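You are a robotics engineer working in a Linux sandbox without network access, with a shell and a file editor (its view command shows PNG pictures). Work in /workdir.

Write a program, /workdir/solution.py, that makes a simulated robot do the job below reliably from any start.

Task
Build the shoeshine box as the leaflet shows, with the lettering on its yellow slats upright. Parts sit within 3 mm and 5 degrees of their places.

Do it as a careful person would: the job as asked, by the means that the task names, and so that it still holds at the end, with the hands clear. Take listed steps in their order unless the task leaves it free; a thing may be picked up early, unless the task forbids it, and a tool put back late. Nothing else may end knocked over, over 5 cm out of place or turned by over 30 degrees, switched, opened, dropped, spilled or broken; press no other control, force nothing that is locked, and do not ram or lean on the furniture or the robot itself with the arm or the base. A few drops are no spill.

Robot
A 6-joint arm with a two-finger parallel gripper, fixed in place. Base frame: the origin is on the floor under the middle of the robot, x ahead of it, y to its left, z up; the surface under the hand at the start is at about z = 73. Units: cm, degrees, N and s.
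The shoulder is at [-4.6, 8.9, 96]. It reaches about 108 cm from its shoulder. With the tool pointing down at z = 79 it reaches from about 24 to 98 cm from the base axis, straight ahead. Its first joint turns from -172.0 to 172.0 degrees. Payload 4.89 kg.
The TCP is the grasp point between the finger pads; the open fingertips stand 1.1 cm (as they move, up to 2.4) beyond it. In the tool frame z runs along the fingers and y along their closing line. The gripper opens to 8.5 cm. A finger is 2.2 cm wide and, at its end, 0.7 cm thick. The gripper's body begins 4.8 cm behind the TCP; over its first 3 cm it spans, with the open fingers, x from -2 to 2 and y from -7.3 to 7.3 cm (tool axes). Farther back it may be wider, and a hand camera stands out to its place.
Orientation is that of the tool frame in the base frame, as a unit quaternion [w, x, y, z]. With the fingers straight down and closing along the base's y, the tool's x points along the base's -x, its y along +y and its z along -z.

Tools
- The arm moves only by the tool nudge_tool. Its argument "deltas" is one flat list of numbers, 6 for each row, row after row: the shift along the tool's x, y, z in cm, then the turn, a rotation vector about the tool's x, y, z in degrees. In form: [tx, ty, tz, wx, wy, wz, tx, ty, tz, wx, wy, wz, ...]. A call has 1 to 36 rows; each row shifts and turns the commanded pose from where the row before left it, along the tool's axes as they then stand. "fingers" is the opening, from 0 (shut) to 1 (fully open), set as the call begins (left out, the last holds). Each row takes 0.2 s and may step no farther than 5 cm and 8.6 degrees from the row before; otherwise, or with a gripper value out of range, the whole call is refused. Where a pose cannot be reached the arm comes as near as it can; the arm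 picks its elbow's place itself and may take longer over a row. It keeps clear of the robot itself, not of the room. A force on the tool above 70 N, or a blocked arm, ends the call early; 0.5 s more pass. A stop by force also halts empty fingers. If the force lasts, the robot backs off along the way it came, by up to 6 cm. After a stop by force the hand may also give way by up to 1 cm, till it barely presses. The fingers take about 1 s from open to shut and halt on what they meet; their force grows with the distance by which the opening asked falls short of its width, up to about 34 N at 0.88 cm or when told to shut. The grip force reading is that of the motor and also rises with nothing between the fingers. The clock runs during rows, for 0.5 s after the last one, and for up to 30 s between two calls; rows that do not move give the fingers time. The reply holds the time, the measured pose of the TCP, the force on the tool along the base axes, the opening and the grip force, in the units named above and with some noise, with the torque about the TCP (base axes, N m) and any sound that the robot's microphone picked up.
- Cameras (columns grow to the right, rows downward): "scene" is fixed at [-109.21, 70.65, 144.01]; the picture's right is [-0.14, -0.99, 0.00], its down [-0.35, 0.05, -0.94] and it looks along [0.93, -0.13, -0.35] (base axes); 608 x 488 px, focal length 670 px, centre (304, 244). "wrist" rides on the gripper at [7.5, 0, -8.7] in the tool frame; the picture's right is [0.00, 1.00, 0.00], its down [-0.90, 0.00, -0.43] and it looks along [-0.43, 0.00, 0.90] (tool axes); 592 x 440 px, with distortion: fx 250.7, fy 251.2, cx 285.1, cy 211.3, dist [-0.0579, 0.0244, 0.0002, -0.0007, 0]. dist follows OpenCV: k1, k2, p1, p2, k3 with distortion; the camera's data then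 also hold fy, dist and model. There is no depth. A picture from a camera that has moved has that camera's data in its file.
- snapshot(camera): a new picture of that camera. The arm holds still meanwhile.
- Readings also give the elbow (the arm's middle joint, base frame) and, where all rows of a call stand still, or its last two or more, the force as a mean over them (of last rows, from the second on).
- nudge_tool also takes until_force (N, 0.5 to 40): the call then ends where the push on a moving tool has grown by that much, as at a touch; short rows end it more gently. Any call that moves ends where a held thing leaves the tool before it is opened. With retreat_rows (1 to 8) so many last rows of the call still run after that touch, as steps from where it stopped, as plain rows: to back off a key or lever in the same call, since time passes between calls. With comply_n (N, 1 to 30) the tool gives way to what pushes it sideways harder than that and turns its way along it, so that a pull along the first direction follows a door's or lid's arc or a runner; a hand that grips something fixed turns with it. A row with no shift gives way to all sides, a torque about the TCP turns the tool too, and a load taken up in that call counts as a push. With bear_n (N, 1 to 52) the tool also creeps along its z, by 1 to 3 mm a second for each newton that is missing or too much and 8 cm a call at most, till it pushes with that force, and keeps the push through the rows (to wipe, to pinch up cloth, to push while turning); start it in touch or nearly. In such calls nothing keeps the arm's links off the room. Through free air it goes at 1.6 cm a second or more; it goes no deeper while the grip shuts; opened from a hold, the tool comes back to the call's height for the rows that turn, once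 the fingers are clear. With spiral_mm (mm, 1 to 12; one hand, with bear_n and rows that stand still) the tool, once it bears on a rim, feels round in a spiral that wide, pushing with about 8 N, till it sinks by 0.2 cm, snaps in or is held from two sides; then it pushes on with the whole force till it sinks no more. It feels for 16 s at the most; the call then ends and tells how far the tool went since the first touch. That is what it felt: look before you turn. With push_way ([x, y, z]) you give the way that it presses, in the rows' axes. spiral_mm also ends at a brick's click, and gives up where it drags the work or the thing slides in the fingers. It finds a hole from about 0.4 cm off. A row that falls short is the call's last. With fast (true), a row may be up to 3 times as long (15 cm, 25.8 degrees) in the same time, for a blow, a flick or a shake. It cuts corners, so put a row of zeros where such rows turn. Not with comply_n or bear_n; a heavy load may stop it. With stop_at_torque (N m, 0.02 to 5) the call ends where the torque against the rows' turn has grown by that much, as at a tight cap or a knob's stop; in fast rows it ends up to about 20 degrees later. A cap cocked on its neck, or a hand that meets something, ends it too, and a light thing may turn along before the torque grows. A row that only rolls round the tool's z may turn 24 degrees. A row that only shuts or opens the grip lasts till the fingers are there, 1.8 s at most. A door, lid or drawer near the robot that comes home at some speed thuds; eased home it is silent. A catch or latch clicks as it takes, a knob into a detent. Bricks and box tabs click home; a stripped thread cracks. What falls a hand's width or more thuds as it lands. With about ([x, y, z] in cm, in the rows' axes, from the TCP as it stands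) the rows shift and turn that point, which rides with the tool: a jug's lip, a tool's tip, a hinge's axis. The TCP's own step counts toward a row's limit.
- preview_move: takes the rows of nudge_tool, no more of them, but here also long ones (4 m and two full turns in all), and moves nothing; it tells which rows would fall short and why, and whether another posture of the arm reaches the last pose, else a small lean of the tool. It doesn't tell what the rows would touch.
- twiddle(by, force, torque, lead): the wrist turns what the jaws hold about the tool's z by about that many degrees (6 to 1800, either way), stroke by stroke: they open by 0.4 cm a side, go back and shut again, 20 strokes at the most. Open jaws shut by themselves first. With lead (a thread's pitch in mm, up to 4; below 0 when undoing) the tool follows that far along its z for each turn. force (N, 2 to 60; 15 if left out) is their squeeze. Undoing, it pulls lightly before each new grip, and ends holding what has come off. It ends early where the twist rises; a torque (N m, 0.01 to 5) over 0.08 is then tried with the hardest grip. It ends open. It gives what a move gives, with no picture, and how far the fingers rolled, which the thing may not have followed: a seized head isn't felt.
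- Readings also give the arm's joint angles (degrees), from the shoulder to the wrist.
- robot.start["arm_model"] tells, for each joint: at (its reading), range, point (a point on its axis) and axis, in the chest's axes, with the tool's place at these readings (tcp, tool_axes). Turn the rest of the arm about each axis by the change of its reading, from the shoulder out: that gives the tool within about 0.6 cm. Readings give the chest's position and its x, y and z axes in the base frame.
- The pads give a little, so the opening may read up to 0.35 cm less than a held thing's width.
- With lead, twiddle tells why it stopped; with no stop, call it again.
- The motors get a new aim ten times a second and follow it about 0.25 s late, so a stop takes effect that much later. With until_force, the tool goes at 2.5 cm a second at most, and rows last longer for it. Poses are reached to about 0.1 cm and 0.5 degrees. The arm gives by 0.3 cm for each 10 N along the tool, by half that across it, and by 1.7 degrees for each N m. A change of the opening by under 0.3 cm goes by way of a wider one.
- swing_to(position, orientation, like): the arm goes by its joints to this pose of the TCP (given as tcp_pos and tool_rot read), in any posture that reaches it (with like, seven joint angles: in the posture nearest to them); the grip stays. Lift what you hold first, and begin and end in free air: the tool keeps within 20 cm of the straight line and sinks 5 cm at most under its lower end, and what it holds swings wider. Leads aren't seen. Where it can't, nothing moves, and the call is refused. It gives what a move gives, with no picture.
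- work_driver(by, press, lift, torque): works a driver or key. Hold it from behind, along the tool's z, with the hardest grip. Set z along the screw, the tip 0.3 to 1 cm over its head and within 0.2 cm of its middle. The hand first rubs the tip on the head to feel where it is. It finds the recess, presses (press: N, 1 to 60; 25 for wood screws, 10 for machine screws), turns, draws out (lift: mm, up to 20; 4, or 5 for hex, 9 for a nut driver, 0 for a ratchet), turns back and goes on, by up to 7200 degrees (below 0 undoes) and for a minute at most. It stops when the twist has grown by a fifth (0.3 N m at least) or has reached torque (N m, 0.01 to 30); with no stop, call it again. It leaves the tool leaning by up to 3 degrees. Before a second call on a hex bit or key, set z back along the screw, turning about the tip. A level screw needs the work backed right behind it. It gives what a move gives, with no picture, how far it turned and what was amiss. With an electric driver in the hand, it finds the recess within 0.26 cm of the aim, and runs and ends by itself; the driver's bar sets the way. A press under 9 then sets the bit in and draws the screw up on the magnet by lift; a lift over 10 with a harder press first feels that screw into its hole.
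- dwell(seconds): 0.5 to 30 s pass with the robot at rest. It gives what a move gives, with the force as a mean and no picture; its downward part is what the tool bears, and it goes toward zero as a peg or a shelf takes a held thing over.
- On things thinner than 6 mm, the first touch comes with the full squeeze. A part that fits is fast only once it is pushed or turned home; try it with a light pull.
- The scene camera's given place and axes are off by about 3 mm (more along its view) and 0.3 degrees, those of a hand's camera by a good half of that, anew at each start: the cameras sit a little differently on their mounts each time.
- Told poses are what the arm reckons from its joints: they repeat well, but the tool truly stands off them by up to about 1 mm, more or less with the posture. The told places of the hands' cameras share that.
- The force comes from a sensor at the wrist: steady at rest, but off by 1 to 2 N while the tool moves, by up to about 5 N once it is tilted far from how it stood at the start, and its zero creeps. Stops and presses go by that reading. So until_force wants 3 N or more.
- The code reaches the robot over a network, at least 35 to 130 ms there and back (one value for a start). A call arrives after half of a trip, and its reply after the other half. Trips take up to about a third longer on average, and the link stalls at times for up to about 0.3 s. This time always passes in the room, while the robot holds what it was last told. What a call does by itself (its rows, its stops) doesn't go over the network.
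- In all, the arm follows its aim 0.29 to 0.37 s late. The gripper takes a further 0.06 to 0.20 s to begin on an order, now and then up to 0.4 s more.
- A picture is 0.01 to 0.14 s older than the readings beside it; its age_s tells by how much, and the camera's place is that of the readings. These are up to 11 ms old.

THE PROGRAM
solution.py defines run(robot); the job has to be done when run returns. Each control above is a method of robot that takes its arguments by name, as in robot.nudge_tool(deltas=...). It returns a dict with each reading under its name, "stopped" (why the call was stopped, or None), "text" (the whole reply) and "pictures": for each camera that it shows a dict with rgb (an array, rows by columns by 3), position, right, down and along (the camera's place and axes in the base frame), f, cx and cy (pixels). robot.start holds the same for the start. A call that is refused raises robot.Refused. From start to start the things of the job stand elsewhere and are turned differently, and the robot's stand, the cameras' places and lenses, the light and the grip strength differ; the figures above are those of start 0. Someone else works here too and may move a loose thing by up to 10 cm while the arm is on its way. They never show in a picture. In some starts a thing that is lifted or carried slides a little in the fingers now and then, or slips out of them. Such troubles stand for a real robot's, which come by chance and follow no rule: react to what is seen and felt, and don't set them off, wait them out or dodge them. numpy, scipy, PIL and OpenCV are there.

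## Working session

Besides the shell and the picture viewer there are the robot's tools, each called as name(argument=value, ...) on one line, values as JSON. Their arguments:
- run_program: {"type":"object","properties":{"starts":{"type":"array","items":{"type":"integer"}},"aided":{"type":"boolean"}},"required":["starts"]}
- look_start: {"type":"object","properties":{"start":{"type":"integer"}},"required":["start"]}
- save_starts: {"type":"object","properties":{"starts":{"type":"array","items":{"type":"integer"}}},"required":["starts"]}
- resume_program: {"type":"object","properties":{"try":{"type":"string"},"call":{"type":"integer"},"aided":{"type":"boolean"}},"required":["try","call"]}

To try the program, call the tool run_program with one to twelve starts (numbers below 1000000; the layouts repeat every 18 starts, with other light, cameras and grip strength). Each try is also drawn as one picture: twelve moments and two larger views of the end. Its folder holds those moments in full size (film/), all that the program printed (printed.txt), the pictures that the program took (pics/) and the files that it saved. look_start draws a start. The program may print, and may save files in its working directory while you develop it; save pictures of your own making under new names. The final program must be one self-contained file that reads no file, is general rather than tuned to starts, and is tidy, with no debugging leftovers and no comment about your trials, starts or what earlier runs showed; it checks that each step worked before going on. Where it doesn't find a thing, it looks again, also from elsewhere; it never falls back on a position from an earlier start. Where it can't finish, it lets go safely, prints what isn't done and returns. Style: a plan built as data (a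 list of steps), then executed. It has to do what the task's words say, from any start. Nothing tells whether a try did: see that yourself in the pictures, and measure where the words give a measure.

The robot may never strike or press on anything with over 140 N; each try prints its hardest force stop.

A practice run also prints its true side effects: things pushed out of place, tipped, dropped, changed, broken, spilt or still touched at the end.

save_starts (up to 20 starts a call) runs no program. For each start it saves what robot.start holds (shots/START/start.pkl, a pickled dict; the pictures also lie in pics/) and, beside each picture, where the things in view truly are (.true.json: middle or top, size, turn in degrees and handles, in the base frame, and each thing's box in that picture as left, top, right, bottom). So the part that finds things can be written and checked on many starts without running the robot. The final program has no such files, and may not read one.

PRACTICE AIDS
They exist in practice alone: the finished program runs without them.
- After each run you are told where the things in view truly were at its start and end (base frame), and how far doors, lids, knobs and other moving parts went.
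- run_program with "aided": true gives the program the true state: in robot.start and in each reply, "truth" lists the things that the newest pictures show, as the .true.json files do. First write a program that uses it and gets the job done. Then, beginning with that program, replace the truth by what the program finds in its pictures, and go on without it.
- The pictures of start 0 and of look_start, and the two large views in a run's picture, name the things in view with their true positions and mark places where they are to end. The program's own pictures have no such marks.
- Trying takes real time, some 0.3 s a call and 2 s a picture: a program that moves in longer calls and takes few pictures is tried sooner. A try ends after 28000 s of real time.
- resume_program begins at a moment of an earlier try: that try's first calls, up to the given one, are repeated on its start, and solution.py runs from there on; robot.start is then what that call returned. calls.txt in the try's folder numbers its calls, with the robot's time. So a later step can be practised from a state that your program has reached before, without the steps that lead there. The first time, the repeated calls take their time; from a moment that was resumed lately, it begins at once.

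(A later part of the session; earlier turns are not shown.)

```bash
cd /workdir && cat src/i_eyes.py src/j_work.py
```

```text
# ---------------------------------------------------------------- the eyes

# Where the hand camera looks at the whole table from: bearing, radius and roll against the bearing.
SURVEYS = [[(15, 52, 0), (40, 52, 0), (65, 52, 0), (90, 54, 0), (95, 76, -90), (77, 76, -90), (59, 76, -90),
            (41, 76, -90), (23, 70, -90), (30, 66, 110), (62, 72, 110)],
           [(100, 62, 70), (78, 82, 45), (52, 82, 45), (26, 80, 45), (5, 58, 70), (25, 44, -130), (50, 44, -130),
            (75, 50, -130)]]

# The agreement with a picture that a part has at least when it is where it is thought to be.
SURE = {PANEL: 0.3, SOLE: 0.35, HEEL: 0.35, FLOOR: 0.35, TOP: 0.45, SLAT: 0.5, NOTCHED: 0.5, DIVIDER: 0.5}


def level(floor, doubt):
    """The belief that the floor board lies flat on the table, about where it is."""
    return (pose([*floor.T[:2, 3], TABLE + 0.8]) @ turn(Z, heading(floor.T[:3, 0])),
            certainty((doubt, doubt, 0.02), (0.1, 0.1, 5 * doubt)))


class Eyes:
    """Keeps what is known of the room in step with the pictures."""

    def __init__(self, robot, hand):
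        self.robot, self.hand, self.arm, self.room = robot, hand, hand.arm, hand.room
        self.cameras = {"wrist": Camera(), "scene": Camera()}

    def look(self, camera="wrist"):
        picture = self.robot.snapshot(camera=camera)["pictures"][camera]
        return View(picture, self.cameras[camera], self.arm.tool, self.arm.width, self.arm.body(self.arm.joints))

    def look_twice(self):
        return [self.look(), self.look("scene")]

    def tour(self, poses):
        """Views from as many of the poses as the arm can get to."""
        arm, hand, views = self.arm, self.hand, []
        load = (hand.held, hand.grip.hold) if hand.held else ()
        hang = arm.tool[2, 3] - hand.held.corners[:, 2].min() if load else 0.0
        for wish in poses:
            for T in [self.room.over(wish, wish[2, 3] + hang + extra) for extra in (0, 5, 10)]:
                if self.room.passable([T], arm.width if load else 8.5, 2.2, *load):
                    across, down = self.room.route(arm.aim, T, (arm.width, arm.width if load else 8.5), *load)
                    if not hand.move(across + down + [T]):
                        raise Trouble("the arm was stopped on its way")
                    if not load:
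                        hand.open(8.5)
                    views.append(self.look())
                    views[-1].clear = views[-1].clear_of(load[:1])
                    break
        return views

    def sweep(self, stations):
        return self.tour([self.arm.from_polar([bearing, radius, TABLE + 31, 0, 0, 0, bearing + roll])
                          for bearing, radius, roll in stations])

    def circle(self, point, radius=6.0, height=22.0):
        """Views of a point from four sides."""
        swing = self.arm.swing(hand_pose(point, 0))
        rolls = np.array([-135, -45, 45, 135]) * (-1 if self.arm.polar(self.arm.aim)[6] > swing else 1)
        return self.tour([pose([*point[:2], TABLE + height]) @ turn(Z, swing + roll) @ shift(x=-radius) @ DOWN
                          for roll in rolls])

    def survey(self):
        """Finds all things, and learns how the cameras sit and where the table is free."""
        room, wrist, scene, views = self.room, self.cameras["wrist"], self.cameras["scene"], []
        for stations in SURVEYS:
            if len(room.things) <= len(room.parts):
                views += self.sweep(stations)
                white_balance(wrist, views)
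                cloud = Cloud(views)
                for shape, (_, usual) in STOCK.items():
                    self.recognise(shape, usual + (tumbled(shape, (0, 1.5)) if stations is SURVEYS[1] else []),
                                   cloud, views, 0.3)
                if room.leaflet.lost and room.things:
                    room.leaflet = find_leaflet(cloud, room.things) or room.leaflet
        if room.floor.lost:
            raise Trouble("the floor board is not to be found")
        parts = room.loose + [room.floor]
        beliefs = {wrist: (np.eye(4), certainty(0.3, 0.2)), room.floor: level(room.floor, 10.0)}
        fit(parts, views, room.things, (3, 2, 1.5, 1.5), beliefs, [wrist])
        room.map_table(find_racks(views, room.things))
        view = self.look("scene")
        white_balance(scene, [view])
        beliefs = {part: (part.T, certainty(0.02, 0.1)) for part in parts} | {scene: (np.eye(4), certainty(0.5, 0.4))}
        fit(parts, [view], room.things, (12, 9, 6, 4, 3, 2, 1.5), beliefs, [scene])

    def recognise(self, shape, attitudes, cloud, views, least):
        """Gives the lost parts of a shape the poses at which the views show such parts."""
        room = self.room
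        lost = [part for part in room.parts if part.lost and part.shape is shape and part not in room.built.values()]
        for part, found in zip(lost, find(shape, len(lost), attitudes, cloud, views, room.things, least) if lost else []):
            part.T, part.lost = shape.upmost(found.T), False

    def rating(self, thing, views, others, enough=25):
        """The best agreement in any view that shows enough of a thing; None if no view does."""
        return max((value for value, count in (agreement(thing, [view], others) for view in views) if count >= enough),
                   default=None)

    def confirm(self, thing, views, doubt=0.15):
        """Brings a thing's pose up to date; it counts as lost unless the views show it there."""
        fit([thing], views, self.room.things, (6, 4, 2.5, 1.5), {thing: (thing.T, certainty(doubt, 8 * doubt))})
        if (self.rating(thing, views, self.room.things, 15) or 0.0) < SURE[thing.shape] / (1 + thing.doubts / 2):
            thing.lost, thing.doubts = True, thing.doubts + 1
            raise Trouble(f"the {thing.shape.name} is not where it was")

    def check_loose(self, views, point, reach):
        """Follows the loose things near a point and marks those that are gone; tells whether all kept still."""
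        still = True
        for thing in self.room.loose:
            if thing is not self.hand.held and thing.distance([point])[0] < reach:
                trial, others = Thing(thing.shape, thing.T), [other for other in self.room.things if other is not thing]
                before, count = agreement(trial, views, others)
                if count >= 45 and before < 1.3 * SURE[thing.shape]:
                    fit([trial], views, others, (8, 6, 4, 2.5, 1.5), {trial: (thing.T, certainty(0.4, 4.0))})
                    after = agreement(trial, views, others)[0]
                    if after > max(1.3 * before, 1.3 * SURE[thing.shape]):
                        still, thing.T = still and gap(thing.T, trial.T)[0] < 0.3, trial.T
                    elif before < (0.6 if len(views) == 1 else 1.0) * SURE[thing.shape] / (1 + thing.doubts):
                        still, thing.lost, thing.doubts = False, True, thing.doubts + 1
        return still

    def fit_box(self, views, move=np.eye(4), doubt=0.15):
        """Where the views show the box, starting from a move of it, and how well they bear that out."""
        box = [Thing(part.shape, move @ part.T) for part in self.room.box]
        others = [thing for thing in self.room.things if thing not in self.room.box]
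        reaches = [reach for reach in (12, 9, 6, 4, 2.5, 1.5) if reach < 45 * doubt]
        fit(box, views, others, reaches, {box[0]: level(box[0], doubt)}, rigid=True)
        values, counts = np.transpose([agreement(part, views, others + box) for part in box])
        return values @ counts / max(1, counts.sum()), counts.sum(), box[0].T

    def put_box(self, T):
        self.room.floor.T, self.room.floor.lost = T, False
        for step, part in self.room.built.items():
            self.room.install(step, part)

    def check_box(self, views):
        """Follows the box; tells whether it is about where it was."""
        for doubt in (0.15, 0.6):
            value, count, T = self.fit_box(views, doubt=doubt)
            if count < 40:
                return not self.room.floor.lost
            if value > 0.42 / (1 + self.room.floor.doubts / 2):
                self.put_box(T)
                return True
        self.room.floor.lost = True
        return False

    def find_box(self, views, cloud):
        """Finds a box that was moved, by an end panel or else by its floor board."""
        room = self.room
        marks = [part for part in room.box if part.shape is PANEL] or [room.floor]
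        others = [thing for thing in room.things if thing not in room.box]
        moves = [found.T @ flip @ inv(mark.T) for mark in marks for flip in mark.shape.flips
                 for found in find(mark.shape, len(marks), STOCK[mark.shape][1], cloud, views, others, 0.2)]
        results = [self.fit_box(views, move, 0.5) for move in [np.eye(4)] + moves]
        value, _, T = max(results, key=lambda result: result[0] - gap(result[2], room.floor.T)[1] / 3000)
        if value > 0.3:
            room.floor.doubts += room.floor.lost and gap(T, room.floor.T)[0] < 0.2
            self.put_box(T)

    def review(self, views, point, reach, least):
        """Checks all that lies near a point against the views, and searches them for what is lost."""
        room = self.room
        low, high = np.maximum(LOW, point[:2] - reach), np.minimum(HIGH, point[:2] + reach)
        if not self.check_box(views) or np.linalg.norm((room.floor.middle - point)[:2]) < 12:
            self.find_box(views, Cloud(views, low, high))
        self.check_loose(views, point, reach)
        heights = [part.corners[:, 2].max() - TABLE for part in room.box if part.distance([point])[0] < reach / 2]
        for shape in dict.fromkeys(part.shape for part in room.parts if part.lost and part is not room.floor):
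            alike = [thing for thing in room.things if thing.shape.colours[0] == shape.colours[0]]
            cloud = Cloud(views, low, high, alike)
            self.recognise(shape, STOCK[shape][1], cloud, views, max(least, 0.7))
            self.recognise(shape, STOCK[shape][1] + tumbled(shape, np.arange(0, max(heights + [0]) + 2, 1.6)),
                           cloud, views, least)

    def search(self, shape, point=None):
        """Looks round a point and round each lost part's last place, then at the whole table if need be."""
        def lost():
            return [part for part in self.room.parts
                    if part.lost and (part.shape in (shape, FLOOR) or part.doubts < 4 and part.T is not None)]

        views, places = [], [] if point is None else [point]
        for place in places + [part.middle for part in lost() if part.T is not None]:
            if place is point or lost() and all(np.linalg.norm((place - other)[:2]) > 7 for other in places):
                places.append(place)
                views += self.circle(place)
                self.review(views[-4:], place, 23.0, 0.45)
        for stations in SURVEYS:
            if lost():
                views += self.sweep(stations)
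                self.review(views, np.r_[(LOW + HIGH) / 2, TABLE], 75.0, 0.3)
        for part in lost():
            part.doubts += 2
        for part in lost():
            if part.shape in (shape, FLOOR) and not any(other.shape is part.shape for other in self.room.loose):
                raise Trouble(f"the {part.shape.name} is not to be found")

    def check_load(self, views):
        """Finds how the held part lies in the fingers by now."""
        held, grip, tool = self.hand.held, self.hand.grip, self.arm.tool
        wide, tips = grip.width > 2.5, shift(z=fingertip(grip.width))
        weight = certainty((0.3, 0.012, 0.3), (2.0, 2.0, 2.0) if wide else (0.3, 2.0, 0.3), tool[:3, :3])
        slides = [shift(z=z) for z in np.arange(0, max(grip.bite, 0) + 0.4, 0.7)]
        twists = [turn(Y, degrees) for degrees in either(8, 16, 28)] + [shift(x=x) for x in either(1.2, 2.5)]
        twists += [turn(X, degrees) for degrees in either(9, 18, 28)] * wide
        quality, T = 0.0, tool @ grip.hold
        for changes in (slides, [slide @ twist for slide in slides[::2] for twist in twists]):
            if quality < 1.35 * SURE[held.shape]:
                starts = [tool @ tips @ change @ inv(tips) @ grip.hold for change in changes]
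                value = best_fit(held, views, self.room.things, starts, weight)
                if value > max(0.2, quality + 0.08):
                    quality, T = value, held.T
        held.T, hold = T, inv(tool) @ T
        grip.bite -= (inv(tips) @ hold @ inv(grip.hold) @ tips)[2, 3]
        grip.hold = hold

    def seat(self, step, views):
        """Where a step's seat is, going by the parts that guide the new one into it."""
        room = self.room
        guides = [part for part in room.box if part.shape in step.guides]
        trials = [Thing(part.shape, part.T) for part in guides]
        fit(trials, views, [thing for thing in room.things if thing not in guides], (2.5, 1.5),
            {trials[0]: (trials[0].T, certainty((0.08, 0.08, 0.03), (0.1, 0.1, 0.4)))}, rigid=True)
        return trials[0].T @ inv(guides[0].T) @ room.floor.T @ step.seat

    def sits(self, step, part, views):
        """Whether the views show a part in its seat. The part gets the pose at which they show it."""
        seat = self.room.floor.T @ step.seat
        part.T = seat
        views = [view for view in views if agreement(part, [view], self.room.things)[1] > 12]
        best_fit(part, views or [self.look()], self.room.things, [raised(seat, up) for up in (0, 0.7, 1.4)],
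                 certainty(0.2, 2.0), 0.08)
        return (in_seat(self.room, step, part)
                and (self.rating(part, views, self.room.things, 15) or 0.0) > 0.8 * SURE[part.shape])


# ---------------------------------------------------------------- the work

class Workshop:
    """Carries out the steps of the plan, and puts right what goes wrong."""

    def __init__(self, robot):
        self.arm = Arm(robot)
        self.room = Room(self.arm)
        self.hand = Hand(self.arm, self.room)
        self.eyes = Eyes(robot, self.hand)
        self.origin = None

    def approach(self, thing, grip):
        """Brings the open fingers to just before a thing, looking at it twice on the way."""
        room, hand, eyes = self.room, self.hand, self.eyes
        tool = thing.T @ grip.hand
        perches = [tool @ shift(z=-11), room.over(tool @ shift(z=-5), tool[2, 3] + 10), tool @ shift(z=-5)]
        perch, opening = next(((T, opening) for opening in (8.5, grip.opening) for T in perches
                               if room.passable([T], opening, 0.5)), (perches[-1], grip.opening))
        hand.travel(perch, opening)
        views = [eyes.look()]
        eyes.confirm(thing, views)
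        check_way_round(thing, views, room.things)
        distance, angle = gap(tool, thing.T @ grip.hand)
        if not eyes.check_loose(views, thing.middle, 8.0) or distance > 0.4 or angle > 10:
            raise Trouble(f"things have shifted about the {thing.shape.name}")
        hand.open(grip.opening)
        hand.go(thing.T @ grip.hand @ shift(z=-5))
        eyes.confirm(thing, [eyes.look()], 0.08)

    def pick(self, thing, grip):
        arm, hand = self.arm, self.hand
        self.approach(thing, grip)
        tool = thing.T @ grip.hand
        tool = raised(tool, max(0.0, TABLE + 0.1 - fingertips(tool[None], [grip])[..., 2].min()))
        if not (hand.creep(tool @ shift(z=-0.9)) and hand.creep(tool, 0.2, 4.0)):
            hand.go(arm.aim @ shift(z=-0.1))
        try:
            if -(inv(tool) @ arm.tool)[2, 3] > min(0.6 * grip.bite, grip.bite - 0.22):
                raise Trouble(f"the fingers met something beside the {thing.shape.name}")
            hand.close_on(thing, grip)
        except Trouble:
            self.room.bumps += [*apply(arm.tool, block([0], both(grip.opening / 2 + 0.3), [fingertip(grip.opening)]))]
            raise
        self.origin, bite = thing.T, hand.grip.bite
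        hand.go(next(T for T in (raised(arm.aim, up) for up in (6, 4.5, 3.5, 0)) if arm.solve(T) is not None), 1.0)
        self.eyes.check_load(self.eyes.look_twice())
        if hand.grip.bite < 0.5 * bite - 0.1:
            raise Trouble(f"the {thing.shape.name} slid in the fingers")

    def lower(self, goal, beyond=0.3):
        """Brings the held part down to a pose, till it touches."""
        hand, thing = self.hand, self.hand.held
        tool = goal @ inv(hand.grip.hold)
        if not 0 < (self.arm.aim - tool)[2, 3] < 7 or gap(tool, raised(self.arm.aim, (tool - self.arm.aim)[2, 3]))[0] > 1:
            hand.travel(raised(tool, 3.5))
            self.eyes.check_load(self.eyes.look_twice())
            tool = goal @ inv(hand.grip.hold)
        tool = raised(tool, max(0.0, TABLE + 0.1 - fingertips(tool[None], [hand.grip])[..., 2].min()))
        if not self.room.hand_fits(tool, hand.grip.width + 0.6, 0.0, [thing]) or self.room.posture(tool, [thing]) is None:
            raise Trouble(f"the hand has no room to set the {thing.shape.name} down")
        above = pose([*tool[:2, 3], self.arm.aim[2, 3]], tool[:3, :3])
        if not (hand.align(above, apply(hand.grip.hold, thing.shape.middle))
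                and hand.creep(raised(self.arm.aim, (tool - above)[2, 3] + 0.7))
                and hand.creep(raised(self.arm.aim, -0.7 - beyond), 0.1, 3.0)):
            hand.go(raised(self.arm.aim, 0.05))

    def set_down(self, goal):
        """Leaves the held part at a pose, or where it comes to rest from there."""
        thing = self.hand.held
        self.lower(goal)
        self.hand.release()
        thing.T, thing.moves = goal, thing.moves + 1
        try:
            self.eyes.confirm(thing, [self.eyes.look()], 0.25)
        except Trouble:
            thing.doubts = 0

    def stand_up(self, goal, ledge):
        """Leans the held slat on a ledge and pushes its foot in, till it stands upright."""
        room, hand, eyes, slat = self.room, self.hand, self.eyes, self.hand.held
        ledge, goal = inv(room.floor.T) @ ledge, inv(room.floor.T) @ goal
        self.hover(goal, 3.0)
        self.lower(room.floor.T @ goal, 0.0)
        hand.release(0.7)
        slat.T = room.floor.T @ ledge @ LEANED
        hand.travel(room.floor.T @ ledge @ PUSH[0], PUSH_OPENING)
        views = [eyes.look()]
        eyes.check_box(views)
        eyes.confirm(slat, views, 0.4)
        before, behind, pushed = (room.floor.T @ ledge @ T for T in PUSH)
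        if not hand.creep(behind, force=4.0):
            room.racks |= covered([apply(behind, block(both(1.1), both(4.0), [0]))])
            raise Trouble("the fingers met something beside the floor board")
        hand.creep(pushed, 0.15, 5.0)
        hand.go(self.arm.aim @ shift(x=1.0, z=-0.2), 0.3)
        hand.go(before)
        slat.T = room.floor.T @ ledge @ STOOD_UP
        eyes.confirm(slat, [eyes.look()], 0.25)

    def hover(self, goal, height):
        """Holds the part above a pose on the box, and measures both; gives the views."""
        room, hand, eyes = self.room, self.hand, self.eyes
        for _ in range(3):
            tool = raised(room.floor.T @ goal, height) @ inv(hand.grip.hold)
            hand.travel(tool)
            views = eyes.look_twice()
            eyes.check_load(views)
            if not eyes.check_box(views[:1]):
                eyes.search(FLOOR)
            elif gap(tool, raised(room.floor.T @ goal, height) @ inv(hand.grip.hold))[0] < 1.5:
                return views
        raise Trouble("the box and the part do not keep still")

    def insert(self, step):
        """Brings the held part into its seat and lets go of it."""
        arm, room, hand, eyes, part = self.arm, self.room, self.hand, self.eyes, self.hand.held
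        for offset in OFFSETS:
            flip = next((flip for flip in part.shape.flips
                         if can_seat(room, step, part, hand.grip.hold @ flip, hand.grip.width - 0.2, 0.55)), None)
            if flip is None:
                raise Trouble(f"the {part.shape.name} cannot reach its seat as it is held")
            hand.grip.hold, self.origin = hand.grip.hold @ flip, self.origin @ flip
            views = self.hover(step.seat @ step.way[0], HOVER)
            seat = eyes.seat(step, views[:1]) @ shift(*offset)
            entry, *way, goal = (seat @ T @ inv(hand.grip.hold) for T in step.way + [np.eye(4)])
            if hand.align(entry, apply(hand.grip.hold, [0, 0, part.shape.corners[:, 2].min()])):
                fix = arm.aim @ inv(entry)
                if all(hand.creep(fix @ T, 0.25, 12.0) for T in way):
                    height = hand.press(goal)
                    hand.go(raised(arm.aim, 0.3))
                    if -0.6 < height < 0.55 or eyes.sits(step, part, eyes.look_twice()):
                        break
            hand.go(raised(arm.aim, max(0.0, (entry - arm.aim)[2, 3]) + 1.0), 0.5)
        else:
            raise Trouble(f"the {part.shape.name} does not go into its seat")
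        hand.release()
        part.T = seat
        views = eyes.look_twice()
        eyes.check_box(views[:1])
        if not (eyes.sits(step, part, views) or eyes.sits(step, part, eyes.circle(part.middle, 9.0, 25.0))):
            part.lost = True
            raise Trouble(f"the {part.shape.name} does not sit in its place")
        room.install(step, part)

    def do(self, job):
        try:
            self.pick(job.thing, job.grip)
            if job.step:
                self.insert(job.step)
            elif job.ledge is not None:
                self.stand_up(job.goal, job.ledge)
            else:
                goal = parking(self.room, job.thing, self.hand.grip)
                self.set_down(job.goal if goal is None else goal)
        except Trouble:
            if not job.thing.lost:
                self.room.failed.append(job.grip)
            raise

    def let_go(self):
        """Frees the hand: a held part goes back, or to the free table, or else straight down."""
        arm, room, hand, part = self.arm, self.room, self.hand, self.hand.held
        if not part:
            hand.back_off()
        for choose in (lambda: self.origin, lambda: parking(room, part, hand.grip)):
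            try:
                if hand.held and (goal := choose()) is not None:
                    self.set_down(goal)
            except Trouble as trouble:
                note(trouble)
        if hand.held:
            hand.creep(raised(arm.aim, TABLE - part.corners[:, 2].min() - 0.3), 0.3, 4.0)
            part.lost = True
            hand.release()

    def carry_out(self, step):
        """Works till a step is done; tells whether it is."""
        troubles, scene = 0, None
        for _ in range(24):
            if step in self.room.built or troubles > 9:
                break
            try:
                if scene is not None:
                    self.let_go()
                self.eyes.search(step.shape, scene)
                scene = None
                seated = [part for part in self.room.loose if in_seat(self.room, step, part)]
                if seated:
                    self.room.install(step, seated[0])
                else:
                    self.do(next_job(self.room, step))
            except Exception as trouble:
                note(f"{step.name}: {trouble}")
                troubles, scene = troubles + 1, self.arm.tool[:3, 3]
        return step in self.room.built

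    def inspect(self):
        """Looks at the box from all sides; parts that are not in their places count as loose again."""
        room, eyes = self.room, self.eyes
        views = eyes.circle(room.floor.middle, 13.0, 25.0) + [eyes.look("scene")]
        if not eyes.check_box(views[:-1]):
            eyes.search(FLOOR)
            return False
        for step, part in list(room.built.items()):
            if eyes.sits(step, part, views):
                room.install(step, part)
            else:
                note(f"{step.name}: it is not in its place")
                part.lost = True
                del room.built[step]
        return len(room.built) == len(PLAN)

    def withdraw(self):
        try:
            if self.hand.held or self.arm.tool[2, 3] < TABLE + 20:
                self.let_go()
            self.hand.travel(self.room.over(self.arm.home, TABLE + 32))
        except Exception as trouble:
            note(trouble)


def run(robot):
    shop = Workshop(robot)
    try:
        shop.eyes.survey()
        for _ in range(3):
            if not all(shop.carry_out(step) for step in PLAN) or shop.inspect():
                break
    except Exception as trouble:
        note(trouble)
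    shop.withdraw()
    undone = [step.name for step in PLAN if step not in shop.room.built]
    note("Not done: " + ", ".join(undone) if undone else "The shoeshine box is built.")
```

```bash
cd /workdir && cat dev/debug.py dev/show.py dev/drop.py dev/build.sh dev/ed.py dev/lg.sh; ls dev runs | head -150
```

```text
# ================= development hooks
import pickle, time, traceback, sys
np.set_printoptions(precision=2, suppress=True, linewidth=200)
_log, _moves = open("log.txt", "w"), open("moves.txt", "w")
_state = dict(calls=0, last={}, shots=[], t0=time.process_time(), shop=None)


def trace(*words):
    print(f"[{_state['calls']}]", *words, file=_log, flush=True)


def note(*words):
    trace("NOTE", *words)
    if sys.exc_info()[0] not in (None, Trouble):
        trace(traceback.format_exc())
    if _state.get("talk", True):
        print(*words, flush=True)


_KEYS = {"stopped", "text", "time", "tcp_pos", "tool_rot", "force", "mean force", "ft_torque", "gripper_width", "gripper_force", "joint angles", "elbow",
         "joints allow a turn about the tool's z of", "chest position", "chest axes", "truth", "pictures", "taken"}


class Spy:
    def __init__(self, robot):
        self._r = robot
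        self.start, self.Refused = robot.start, robot.Refused

    def __getattr__(self, name):
        def call(**k):
            reply = getattr(self._r, name)(**k)
            _state["calls"] += 1
            if "tcp_pos" in reply:
                w, x, y, z = reply["tool_rot"]
                _state["tool"] = pose(reply["tcp_pos"], Rotation.from_quat([x, y, z, w]).as_matrix())
                print(_state["calls"], reply["time"], len(k.get("deltas", [])) // 6, {a: round(b, 2) for a, b in k.items() if a != "deltas"}, reply["tcp_pos"], reply.get("mean force", reply["force"]),
                      reply["ft_torque"], reply["gripper_width"], (reply["stopped"] or "")[:45], file=_moves, flush=True)
            extra = {key: v for key, v in reply.items() if key not in _KEYS and name != "preview_move" and not key.startswith("stopped")}
            if extra or reply.get("stopped"):
                trace("STOP", extra or "", (reply.get("stopped") or "")[:50], reply.get("tcp_pos"), reply.get("force"))
            for t in reply.get("truth") or []:
                if t["name"] in ("leaflet", "white tray"):
                    continue
                known = _state["last"].setdefault(t["name"], [])
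                entry = (t["centre"], t["yaw"], t["tilt"])
                if not any(np.abs(np.subtract(e[0], entry[0])).max() < 0.25 and abs(e[2] - entry[2]) < 2.5 and abs(wrap(e[1] - entry[1])) < 2.5 for e in known):
                    shop = _state["shop"]
                    if shop.room.table.any():
                        mine = [th for th in shop.room.things if th.shape.name == t["name"]]
                        poses = [Thing(th.shape, _state['tool'] @ shop.hand.grip.hold) if th is shop.hand.held else th for th in mine]
                        d = min((np.subtract(t["centre"], th.middle) for th in poses), key=np.linalg.norm, default=np.ones(3) * 99)
                        if np.linalg.norm(d) > 0.25 and np.abs(d - _state.get("d", 0)).max() > 0.25:
                            trace("TRUTH", t["name"], *entry, "off", d.round(2))
                        _state["d"] = d
                    known.append(entry)
            return reply
        return call


def _wrap(owner, name, before=None, after=None):
    inner = getattr(owner, name) if not isinstance(owner, dict) else owner[name]

    def outer(*a, **k):
        memo = before(*a, **k) if before else None
        result = None
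        try:
            result = inner(*a, **k)
            return result
        finally:
            if after:
                after(memo, result, *a, **k)
    owner.__setitem__(name, outer) if isinstance(owner, dict) else setattr(owner, name, outer)


def _delta(A, B, shape):
    return (apply(B, shape.middle) - apply(A, shape.middle)).round(2), np.degrees(rotvec(B @ inv(A))).round(1)


def _q(thing, views):
    return [(round(float(q), 2), n) for q, n in (agreement(thing, [v], _state["shop"].room.things) for v in views)]


def _save(memo, view, eyes, camera="wrist"):
    _state["shots"].append(dict(call=_state["calls"], camera=camera, told=view.told, f=view.f, centre=view.centre, tool=view.tool, width=view.width,
                                jpg=cv2.imencode(".jpg", np.uint8(view.image.clip(0, 255)), [cv2.IMWRITE_JPEG_QUALITY, 96])[1], clear=np.packbits(view.clear),
                                mount=view.device.mount.copy(), balance=view.device.balance.copy(),
                                things=[(t.shape.name, t.T.copy(), t is eyes.hand.held) for t in eyes.room.things]))
    _state.setdefault("states", {})[_state["calls"]] = _dump()


def _dump():
    shop = _state["shop"]
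    room, hand = shop.room, shop.hand
    return dict(parts=[(p.shape.name, p.T, p.lost, p.moves, p.doubts) for p in room.parts], leaflet=room.leaflet.T, bumps=list(room.bumps),
                built={s.name: room.parts.index(p) for s, p in room.built.items()}, aim=shop.arm.aim, origin=shop.origin,
                held=hand.held and (room.parts.index(hand.held), dict(vars(hand.grip))))


def _job(memo, job, room, step):
    if job:
        trace(step.name, "JOB", "insert" if job.step else "lean" if job.ledge is not None else "park", job.thing.shape.name, job.thing.middle.round(1), "tilt", round(tilt(job.thing.T)),
              "cost", round(job.grip.cost, 1), "w", job.grip.width, round(job.grip.opening, 1), "slant", round(slant(job.thing.T @ job.grip.hand)), f"{time.process_time() - memo:.0f}s")


_wrap(Workshop, "__init__", after=lambda m, r, shop, robot: _state.update(shop=shop))
_wrap(Eyes, "look", after=_save)
_wrap(globals(), "next_job", lambda *a: time.process_time(), _job)
_wrap(Eyes, "confirm", lambda e, th, *a: th.T, lambda T, r, e, th, views, *a: trace("  confirm", th.shape.name, _q(th, views), *_delta(T, th.T, th.shape)))
_wrap(Eyes, "check_load", lambda e, v: e.hand.grip.hold, lambda H, r, e, views: trace("  load", _q(e.hand.held, views), *_delta(H, e.hand.grip.hold, e.hand.held.shape), "bite", round(e.hand.grip.bite, 2)))
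_wrap(Eyes, "fit_box", after=lambda m, r, e, *a, **k: (r[0] < 0.55 or gap(r[2], e.room.floor.T)[0] > 0.15) and trace("  box", round(r[0], 2), r[1], *_delta(e.room.floor.T, r[2], FLOOR)))
_wrap(Eyes, "sits", after=lambda m, r, e, step, part, views: trace("  sits", step.name, r, _q(part, views), *_delta(e.room.floor.T @ step.seat, part.T, part.shape)))
_wrap(Eyes, "check_loose", lambda e, *a: [(p, p.T) for p in e.room.loose],
      lambda m, r, e, views, *a: [trace("  loose", p.shape.name, p.lost, _q(p, views), *_delta(T, p.T, p.shape)) for p, T in m if p.lost or p.T is not T])
_wrap(Eyes, "recognise", lambda e, *a: [p for p in e.room.parts if p.lost],
      lambda m, r, e, shape, att, cloud, views, least: [trace("  found", p.shape.name, p.middle.round(1), round(heading(p.T[:3, 0])), "up", p.T[2, :3].round(2), round(agreement(p, views, e.room.things)[0], 2))
                                                        for p in m if not p.lost and e.room.table.any()])
_wrap(Eyes, "survey", after=lambda m, r, e: trace("survey", len(e.room.things), [(c.mount[:3, 3].round(2), np.degrees(rotvec(c.mount)).round(2)) for c in e.cameras.values()]))
_wrap(Hand, "press", after=lambda m, r, hand, goal: trace("  press", r is not None and round(r, 2), hand.arm.force, hand.arm.torque))
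_wrap(Hand, "close_on", after=lambda m, r, hand, th, grip: trace("  closed", hand.arm.width, hand.arm.force, (inv(th.T @ grip.hand) @ hand.arm.tool)[:3, 3].round(2)))
for _name in ("set_down", "stand_up", "let_go", "inspect"):
    _wrap(Workshop, _name, lambda *a, _name=_name: trace(" ", _name))
_run = run


def run(robot):
    try:
        _run(Spy(robot))
    except Exception:
        note(traceback.format_exc()[-900:])
    trace("cpu", round(time.process_time() - _state["t0"]), "pictures", len(_state["shots"]))
    pickle.dump(_state["shots"], open("shots.pkl", "wb"))
    room = _state["shop"].room
    pickle.dump((_state["states"], room.table, room.racks, {k: (c.mount, c.balance) for k, c in _state["shop"].eyes.cameras.items()}), open("states.pkl", "wb"))
# usage: show.py RUN call [call ...]  -> v/show.png with the believed poses drawn
exec(open('/workdir/dev/lib.py').read())
SH=dict(SHAPES,leaflet=LEAFLET)
def mkview(s):
    v=View.__new__(View); v.device=Camera(); v.device.mount=s['mount']; v.device.balance=s['balance']
    v.tool,v.width,v.told,v.f,v.centre=s['tool'],s['width'],s['told'],s['f'],s['centre']
    v.lens=np.array([[v.f,0,v.centre[0]],[0,v.f,v.centre[1]],[0,0,1]])
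    v.image=cv2.imdecode(s['jpg'],1).astype(np.float32); v.size=np.array(v.image.shape[1::-1])
    v.clear=np.unpackbits(s['clear'])[:v.size.prod()].reshape(v.size[::-1]); v.paint(); return v
def shots(run): return {s['call']:s for s in pickle.load(open(f'/workdir/runs/{run}/shots.pkl','rb'))}
def things_of(s): return [Thing(SH[n],T) for n,T,h in s['things']]
if __name__=='__main__':
    S=shots(sys.argv[1]); ims=[]; args=sys.argv[2:]
    plain='-p' in args; zoom='-z' in args; args=[a for a in args if a[0]!='-']
    if not args: print([(c,s['camera'][0]) for c,s in S.items()]); sys.exit()
    for a in args:
        c=min(S,key=lambda c:abs(c-int(a))); s=S[c]; v=mkview(s)
        im=draw(v,[] if plain else things_of(s),scale=3 if zoom else 2)
        if s['camera']=='scene':
            u,w=(v.project(s['tool'][:3,3]-[0,0,8])[0]*(3 if zoom else 2)).astype(int); u=np.clip(u,240,im.shape[1]-240); w=np.clip(w,180,im.shape[0]-180)
            im=im[w-180:w+180,u-240:u+240]
        elif zoom:
            u,w=(v.project(apply(s['tool'],[0,0,4]))[0]*3).astype(int); w=np.clip(w,345,im.shape[0]-345); im=im[w-345:w+345,u-460:u+460]
        im=cv2.resize(im,(800,600) if len(args)<5 else (600,450),interpolation=cv2.INTER_AREA)
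        cv2.putText(im,str(c),(5,25),0,0.8,(0,255,255),2); ims.append(im)
    n=2 if len(ims)<5 else 3; n=min(n,len(ims))
    while len(ims)%n: ims.append(ims[0]*0)
    cv2.imwrite('/workdir/v/show.png',np.vstack([np.hstack(ims[i:i+n]) for i in range(0,len(ims),n)]))


# practice harness: lets chosen parts fall while they are carried, with no box built
class _Done(BaseException):
    pass


def _run(robot):
    shop = Workshop(robot)
    shop.eyes.survey()
    room, hand, arm = shop.room, shop.hand, shop.arm
    rng = np.random.default_rng(int(abs(robot.start["tcp_pos"][0] + room.floor.T[0, 3]) * 1e4))
    _state["talk"] = False
    dropped = set()

    def insert(self, step):
        part = hand.held
        if step in dropped:
            raise _Done
        dropped.add(step)
        hold = hand.grip.hold
        for _ in range(30):
            target = part.T @ np.eye(4)
            share = rng.uniform(0.0, 0.6)
            spot = part.middle + share * (room.floor.middle - part.middle)
            tool = pose([*spot[:2], TABLE + rng.uniform(14, 24)]) @ turn(Z, rng.uniform(-30, 30)) @ turn(rng.normal(size=3) * 0.6, 6) @ pose(-part.middle) @ arm.tool
            if room.passable([tool], arm.width, 1.0, part, hold):
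                break
        hand.travel(tool)
        trace("DROP", part.shape.name, part.middle.round(1))
        arm.follow([arm.aim], fingers=min(1, (arm.width + 0.5) / 8.5))
        arm.follow([arm.aim], fingers=0.0)
        hand.move([arm.aim] * 3)

    Workshop.insert = insert
    globals()["next_job"] = lambda room, step, inner=next_job: _only(inner, room, step)
    for index in _DROPS:
        step, first = PLAN[index], _state["calls"]
        try:
            shop.carry_out(step)
            print(step.name, "FAILED", _state["calls"] - first)
            shop.let_go()
        except _Done:
            print(step.name, "ok", _state["calls"] - first)
            shop.let_go()


def _only(inner, room, step):
    keep = PLAN[:]
    PLAN[:] = [step]
    try:
        return inner(room, step)
    finally:
        PLAN[:] = keep


_DROPS = (11, 10, 9, 4)
cd /workdir; cat src/*.py dev/debug.py "$@" > solution.py; python3 -c "
import ast;ast.parse(open('solution.py').read())"
def sub(f,a,b):
    f='/workdir/src/'+f if not f.startswith(('/','dev')) else f
    s=open(f).read(); assert s.count(a)==1,(f,s.count(a),a); open(f,'w').write(s.replace(a,b))
# usage: lg.sh RUN 'pattern' before after : log lines round a note, without repeats of box lines
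awk '!(/  box / && substr($0,1,index($0,"]"))==last){print} {last=(/  box /)?substr($0,1,index($0,"]")):""}' /workdir/runs/$1/log.txt | grep -B$3 -A$4 -E "$2" | cut -c1-190
dev:
build.sh
colstat.py
debug.py
det.py
detall.sh
drop.py
ed.py
exlib.py
fit0.py
lg.sh
lib.py
mkref.py
mont.py
ortho.py
plot.py
show.py
t1.py
t2.py
t3.py
t4.py
t5.py
t6.py
t7.py
t8.py

runs:
002_start4
003_start4
004_start4
005_start4
006_start18
006_start19
006_start20
006_start21
006_start23
006_start4
007_start24
007_start25
007_start26
007_start27
007_start28
007_start29
007_start30
007_start31
007_start32
007_start33
007_start34
007_start35
008_start4
009_start4
010_start19
010_start23
010_start28
010_start4
011_start28
012_start19
012_start20
012_start23
012_start28
012_start29
012_start4
013_start19
014_start18
014_start20
014_start21
014_start25
014_start28
014_start30
015_start36
015_start37
015_start38
015_start39
015_start40
015_start41
015_start42
015_start43
016_start46
016_start47
016_start49
016_start50
017_start54
017_start55
017_start56
017_start57
017_start58
017_start59
017_start60
017_start61
017_start62
017_start63
017_start64
017_start65
```

```bash
cd /workdir && cat dev/lib.py; ls runs/017_start56 runs/017_start56/pics | head -40; sed -n 1,80p runs/017_start60/log.txt | cut -c1-170
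```

```text
import glob,sys,pickle,json,time,os
os.environ.setdefault('OPENBLAS_NUM_THREADS','1')
for _f in sorted(glob.glob('/workdir/src/*.py')): exec(compile(open(_f).read(),_f,'exec'))
cv2.setNumThreads(1)
sys.path.insert(0,'/workdir/dev'); from mont import mont
np.set_printoptions(precision=3,suppress=True,linewidth=170)
SHAPES={s.name:s for s in (FLOOR,PANEL,SLAT,NOTCHED,DIVIDER,TOP,SOLE,HEEL)}
SEEDS=[4]+[s for s in range(18,36) if s!=22]
def load(seed): return pickle.load(open(f'/workdir/data/s{seed}.pkl','rb'))
def truths(S):
    out=[]
    for s in S:
        for t in s['truth'] or []:
            if not any(o['name']==t['name'] and np.linalg.norm(np.subtract(o['centre'],t['centre']))<1 for o in out): out.append(t)
    return out
def draw(view,things,scale=2,col=(0,255,0)):
    im=cv2.resize(np.clip(view.image[:,:,::-1],0,255).astype('uint8'),None,fx=scale,fy=scale,interpolation=cv2.INTER_CUBIC)
    things=[t for t in things if t.T is not None]
    for th in things:
        e=visible_edges(view,th,[o for o in things if o is not th])
        uv,_=view.project(apply(th.T,th.shape.edge[e[0]]))
        for (u,v),s in zip(uv,e[1]): cv2.circle(im,(int(((u+.5)*scale-.5)*16),int(((v+.5)*scale-.5)*16)),10,col if s else (255,0,255),-1,cv2.LINE_AA,4)
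    return im
runs/017_start56:
calls.txt
film
film.png
log.txt
moves.txt
pics
printed.txt
shots.pkl
solution.py
states.pkl

runs/017_start56/pics:
000_scene.json
000_scene.png
000_wrist.json
000_wrist.png
002_wrist.json
002_wrist.png
005_wrist.json
005_wrist.png
007_wrist.json
007_wrist.png
010_wrist.json
010_wrist.png
012_wrist.json
012_wrist.png
015_wrist.json
015_wrist.png
017_wrist.json
017_wrist.png
020_wrist.json
020_wrist.png
022_wrist.json
022_wrist.png
025_wrist.json
025_wrist.png
027_wrist.json
027_wrist.png
028_scene.json
[23] survey 14 [(array([ 0.15, -0.15,  0.12]), array([-0.12,  0.11,  0.15])), (array([ 0.02, -0.18, -0.13]), array([-0.05, -0.15,  0.05]))]
[23] first end panel JOB lean yellow slat [34.4 45.2 73.5] tilt 83 cost 2.8 w 3.5 4.9 slant 1 1s
[26]   confirm yellow slat [(0.9, 124)] [ 0.08 -0.12  0.07] [ 0.1  0.4 -0.1]
[29]   confirm yellow slat [(0.91, 109)] [-0.01 -0.02  0.04] [0.1 0.1 0.1]
[33]   closed 3.48 [ 0.28 -0.14  0.8 ] [ 0.03 -0.03  0.03]
[36]   load [(0.67, 46), (0.91, 75)] [-0.06  0.01  0.28] [ 0.9 -0.3  0.5] bite 0.35
[36]   stand_up
[40]   load [(0.49, 45), (0.88, 73)] [ 0.09  0.   -0.11] [ 1.5 -0.   0.4] bite 0.46
[44] TRUTH yellow slat [51.5, 41.2, 74.2] -33.0 58 off [-0.07  0.02 -0.44]
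[49]   confirm yellow slat [(0.92, 96)] [ 0.03  0.24 -0.07] [ 1.5 -0.6 -0.2]
[51] TRUTH yellow slat [50.9, 40.3, 74.8] -33.0 13 off [-0.7  -1.06  0.62]
[54]   confirm yellow slat [(0.78, 78)] [-0.02  0.11 -0.07] [-0.   0.4 -0.2]
[54] first end panel JOB insert end panel [60.6 16.9 81.3] tilt 0 cost 0.0 w 1.2 3.2 slant 0 3s
[59]   confirm end panel [(0.58, 214)] [-0.02  0.02  0.01] [-0.   0.  -0.1]
[62]   confirm end panel [(0.53, 205)] [ 0.01 -0.01  0.01] [ 0.1 -0.   0.1]
[66]   closed 1.2 [0.66 0.   0.36] [-0.05  0.02  0.03]
[69]   load [(0.64, 76), (0.83, 126)] [0.03 0.   0.11] [ 0.4 -0.2  0.3] bite 3.42
[70] TRUTH end panel [55.4, 27.6, 86.8] 148.0 0 off [-0.02  0.05 -0.46]
[73]   load [(0.48, 116), (0.86, 202)] [ 0.14 -0.01  0.52] [-0.3  0.5 -0.3] bite 2.9
[79]   press -0.07 [-1.07 -1.33 12.09] [0.01 0.2  0.02]
[84]   sits first end panel True [(0.5, 208), (0.9, 175)] [ 0.03  0.04 -0.08] [ 0.2 -0.1  0.1]
[84] second end panel JOB insert end panel [65.9 11.6 81.2] tilt 0 cost 0.0 w 1.2 3.2 slant 0 1s
[88]   confirm end panel [(0.58, 214)] [-0.01  0.03  0.02] [ 0.   0.2 -0.1]
[91]   confirm end panel [(0.51, 207)] [-0.01  0.02  0.01] [0.1 0.1 0.1]
[95]   closed 1.2 [0.54 0.07 0.26] [-0.01 -0.02 -0.15]
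[98]   load [(0.5, 112), (0.81, 126)] [ 0.05  0.   -0.04] [0.3 0.2 0.2] bite 3.39
[102]   load [(0.44, 112), (0.75, 126)] [-0.   -0.01 -0.06] [-0.3 -0.1 -0.3] bite 3.46
[109]   press 0.01 [-1.15 -1.43 12.7 ] [-0.06  0.17  0.  ]
[114]   sits second end panel True [(0.48, 208), (0.79, 100)] [-0.01  0.01 -0.04] [-0.  -0.1 -0.1]
[114] first yellow slat JOB insert yellow slat [51.2 40.6 74.7] tilt 0 cost 0.8 w 0.8 2.8 slant 0 1s
[119]   confirm yellow slat [(0.54, 108)] [-0.02  0.06 -0.01] [-0.2 -0.1  0.1]
[122]   confirm yellow slat [(0.41, 108)] [-0.02 -0.02 -0.  ] [ 0. -0. -0.]
[122] NOTE first yellow slat: the yellow slat is not where it was
[122]   let_go
[132]   found yellow slat [51.  40.5 74.8] 147 up [ 0.   -0.24  0.97] 0.84
[132] first yellow slat JOB insert yellow slat [51.  40.5 74.8] tilt 14 cost 1.9 w 0.8 2.8 slant 14 1s
[135]   confirm yellow slat [(0.91, 106)] [-0.02 -0.02  0.04] [ 0.  0. -0.]
[138]   confirm yellow slat [(0.92, 102)] [-0.02  0.01  0.01] [0.1 0.2 0.1]
[142]   closed 0.79 [ 0.42  0.45 -0.51] [ 0.01 -0.03  0.06]
[145]   load [(0.87, 50), (0.68, 29)] [0.02 0.03 0.02] [0.6 0.3 0.1] bite 1.28
[149]   load [(0.66, 52), (0.91, 76)] [-0.04  0.02  0.  ] [ 0.3 -0.3  0.3] bite 1.29
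[158] STOP  stopped in row 9: the force on the tool changed by [51.36, 37.3, 79.24] [0.5, -0.1, 0.1]
[161]   press -0.03 [-1.89 -1.74 11.81] [-0.12  0.22 -0.06]
[166]   sits first yellow slat True [(0.92, 101), (0.61, 9)] [-0.    0.05  0.07] [ 0.2  0.4 -0. ]
[166] second yellow slat JOB insert yellow slat [31.6 51.5 75.3] tilt 2 cost 0.0 w 0.8 2.8 slant 2 1s
[170]   confirm yellow slat [(0.92, 108)] [-0.   -0.02  0.05] [-0.1  0.1 -0. ]
[173]   confirm yellow slat [(0.93, 108)] [-0.01 -0.    0.01] [-0.2  0.2  0. ]
[177]   closed 0.79 [ 2.03  0.32 -0.05] [-0.08 -0.01  0.  ]
[180]   load [(0.85, 45), (0.91, 70)] [0.03 0.01 0.09] [ 0.1 -0.4  0. ] bite 2.15
[185]   load [(0.55, 42), (0.79, 58)] [ 0.05 -0.01 -0.03] [-0.3 -0.6 -0.6] bite 2.16
[196] STOP  stopped in row 9: the force on the tool changed by [44.91, 27.14, 78.33] [0.8, 0.9, 0.2]
[199]   press -0.09 [-2.07 -0.24 13.03] [-0.11  0.17  0.07]
[204]   sits second yellow slat True [(0.9, 108), (0.88, 39)] [ 0.08 -0.01 -0.02] [-1.5  0.8 -0.3]
[204] first notched slat JOB insert notched slat [25.5 56.8 75.3] tilt 0 cost 2.0 w 0.8 1.5 slant 0 1s
[208]   confirm notched slat [(0.89, 122)] [ 0.03 -0.04 -0.02] [ 0.3 -0.2  0.1]
[211]   confirm notched slat [(0.92, 121)] [ 0.01 -0.   -0.01] [0. 0. 0.]
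[215]   closed 0.79 [0.61 0.93 0.43] [-0.01  0.02  0.11]
[218]   load [(0.85, 51), (0.9, 70)] [ 0.04 -0.01  0.06] [-0.   0.2  0.1] bite 2.31
[219] TRUTH notched slat [47.3, 44.2, 95.4] -163.0 3 off [ 0.06  0.08 -0.36]
[224]   load [(0.47, 48), (0.84, 61)] [-0.08  0.01  0.23] [0.2 1.9 0.7] bite 2.14
[225] TRUTH notched slat [50.1, 38.2, 86.6] 149.0 1 off [-0.01 -0.05 -0.61]
[231] STOP  stopped in row 20: the force on the tool changed b [47.94, 39.59, 83.75] [1.1, 0.6, 0.7]
[234]   press 1.85 [-1.36 -0.88 11.79] [-0.16  0.22  0.05]
[237]   sits first notched slat False [(0.64, 58), (0.01, 10)] [0.02 0.02 0.31] [ 0.4  0.6 -0. ]
[241]   load [(0.64, 44), (0.79, 56)] [-0.03  0.   -0.06] [  0.  -10.4  -0.3] bite 1.84
[251]   press -0.05 [-1.21 -1.12 14.89] [-0.07  0.4  -0.01]
[256]   sits first notched slat True [(0.85, 119), (0.76, 25)] [ 0.1  -0.08  0.05] [ 0.2  0.2 -0.2]
[256] second notched slat JOB insert notched slat [23.7 58.8 75.3] tilt 0 cost 0.0 w 0.8 2.8 slant 0 1s
[261]   confirm notched slat [(0.9, 122)] [ 0.04 -0.03 -0.01] [ 0.  -0.1  0.1]
[264]   confirm notched slat [(0.9, 121)] [ 0.03  0.01 -0.01] [ 0.   0.  -0.1]
[268]   closed 0.79 [ 0.88  0.67 -0.25] [ 0.15  0.03 -0.04]
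[271]   load [(0.84, 52), (0.89, 70)] [ 0.02 -0.02  0.05] [-0.1  0.  -0.1] bite 2.16
[277]   load [(0.59, 43), (0.85, 42)] [-0.09  0.01 -0.07] [ 0.2 -1.   0.6] bite 2.19
[286]   press -0.07 [-0.95  0.47 11.05] [-0.25  0.16 -0.12]
[291]   sits second notched slat True [(0.86, 113), (0.81, 42)] [-0.01  0.03 -0.03] [-0.2 -0.1  0.2]
[291] first divider JOB insert divider [72.5 30.5 77.6] tilt 0 cost 2.3 w 0.6 2.6 slant 0 1s
[296]   confirm divider [(0.85, 84)] [-0.02 -0.01  0.03] [-0.1  0.1  0. ]
[299]   confirm divider [(0.87, 82)] [ 0.03 -0.01  0.01] [0.1 0.1 0. ]
[303]   closed 0.6 [0.88 0.88 0.11] [ 0.05 -0.02 -0.06]
[306]   load [(0.52, 37), (0.87, 54)] [-0.03  0.    0.04] [0.1 0.  0.1] bite 1.6
```

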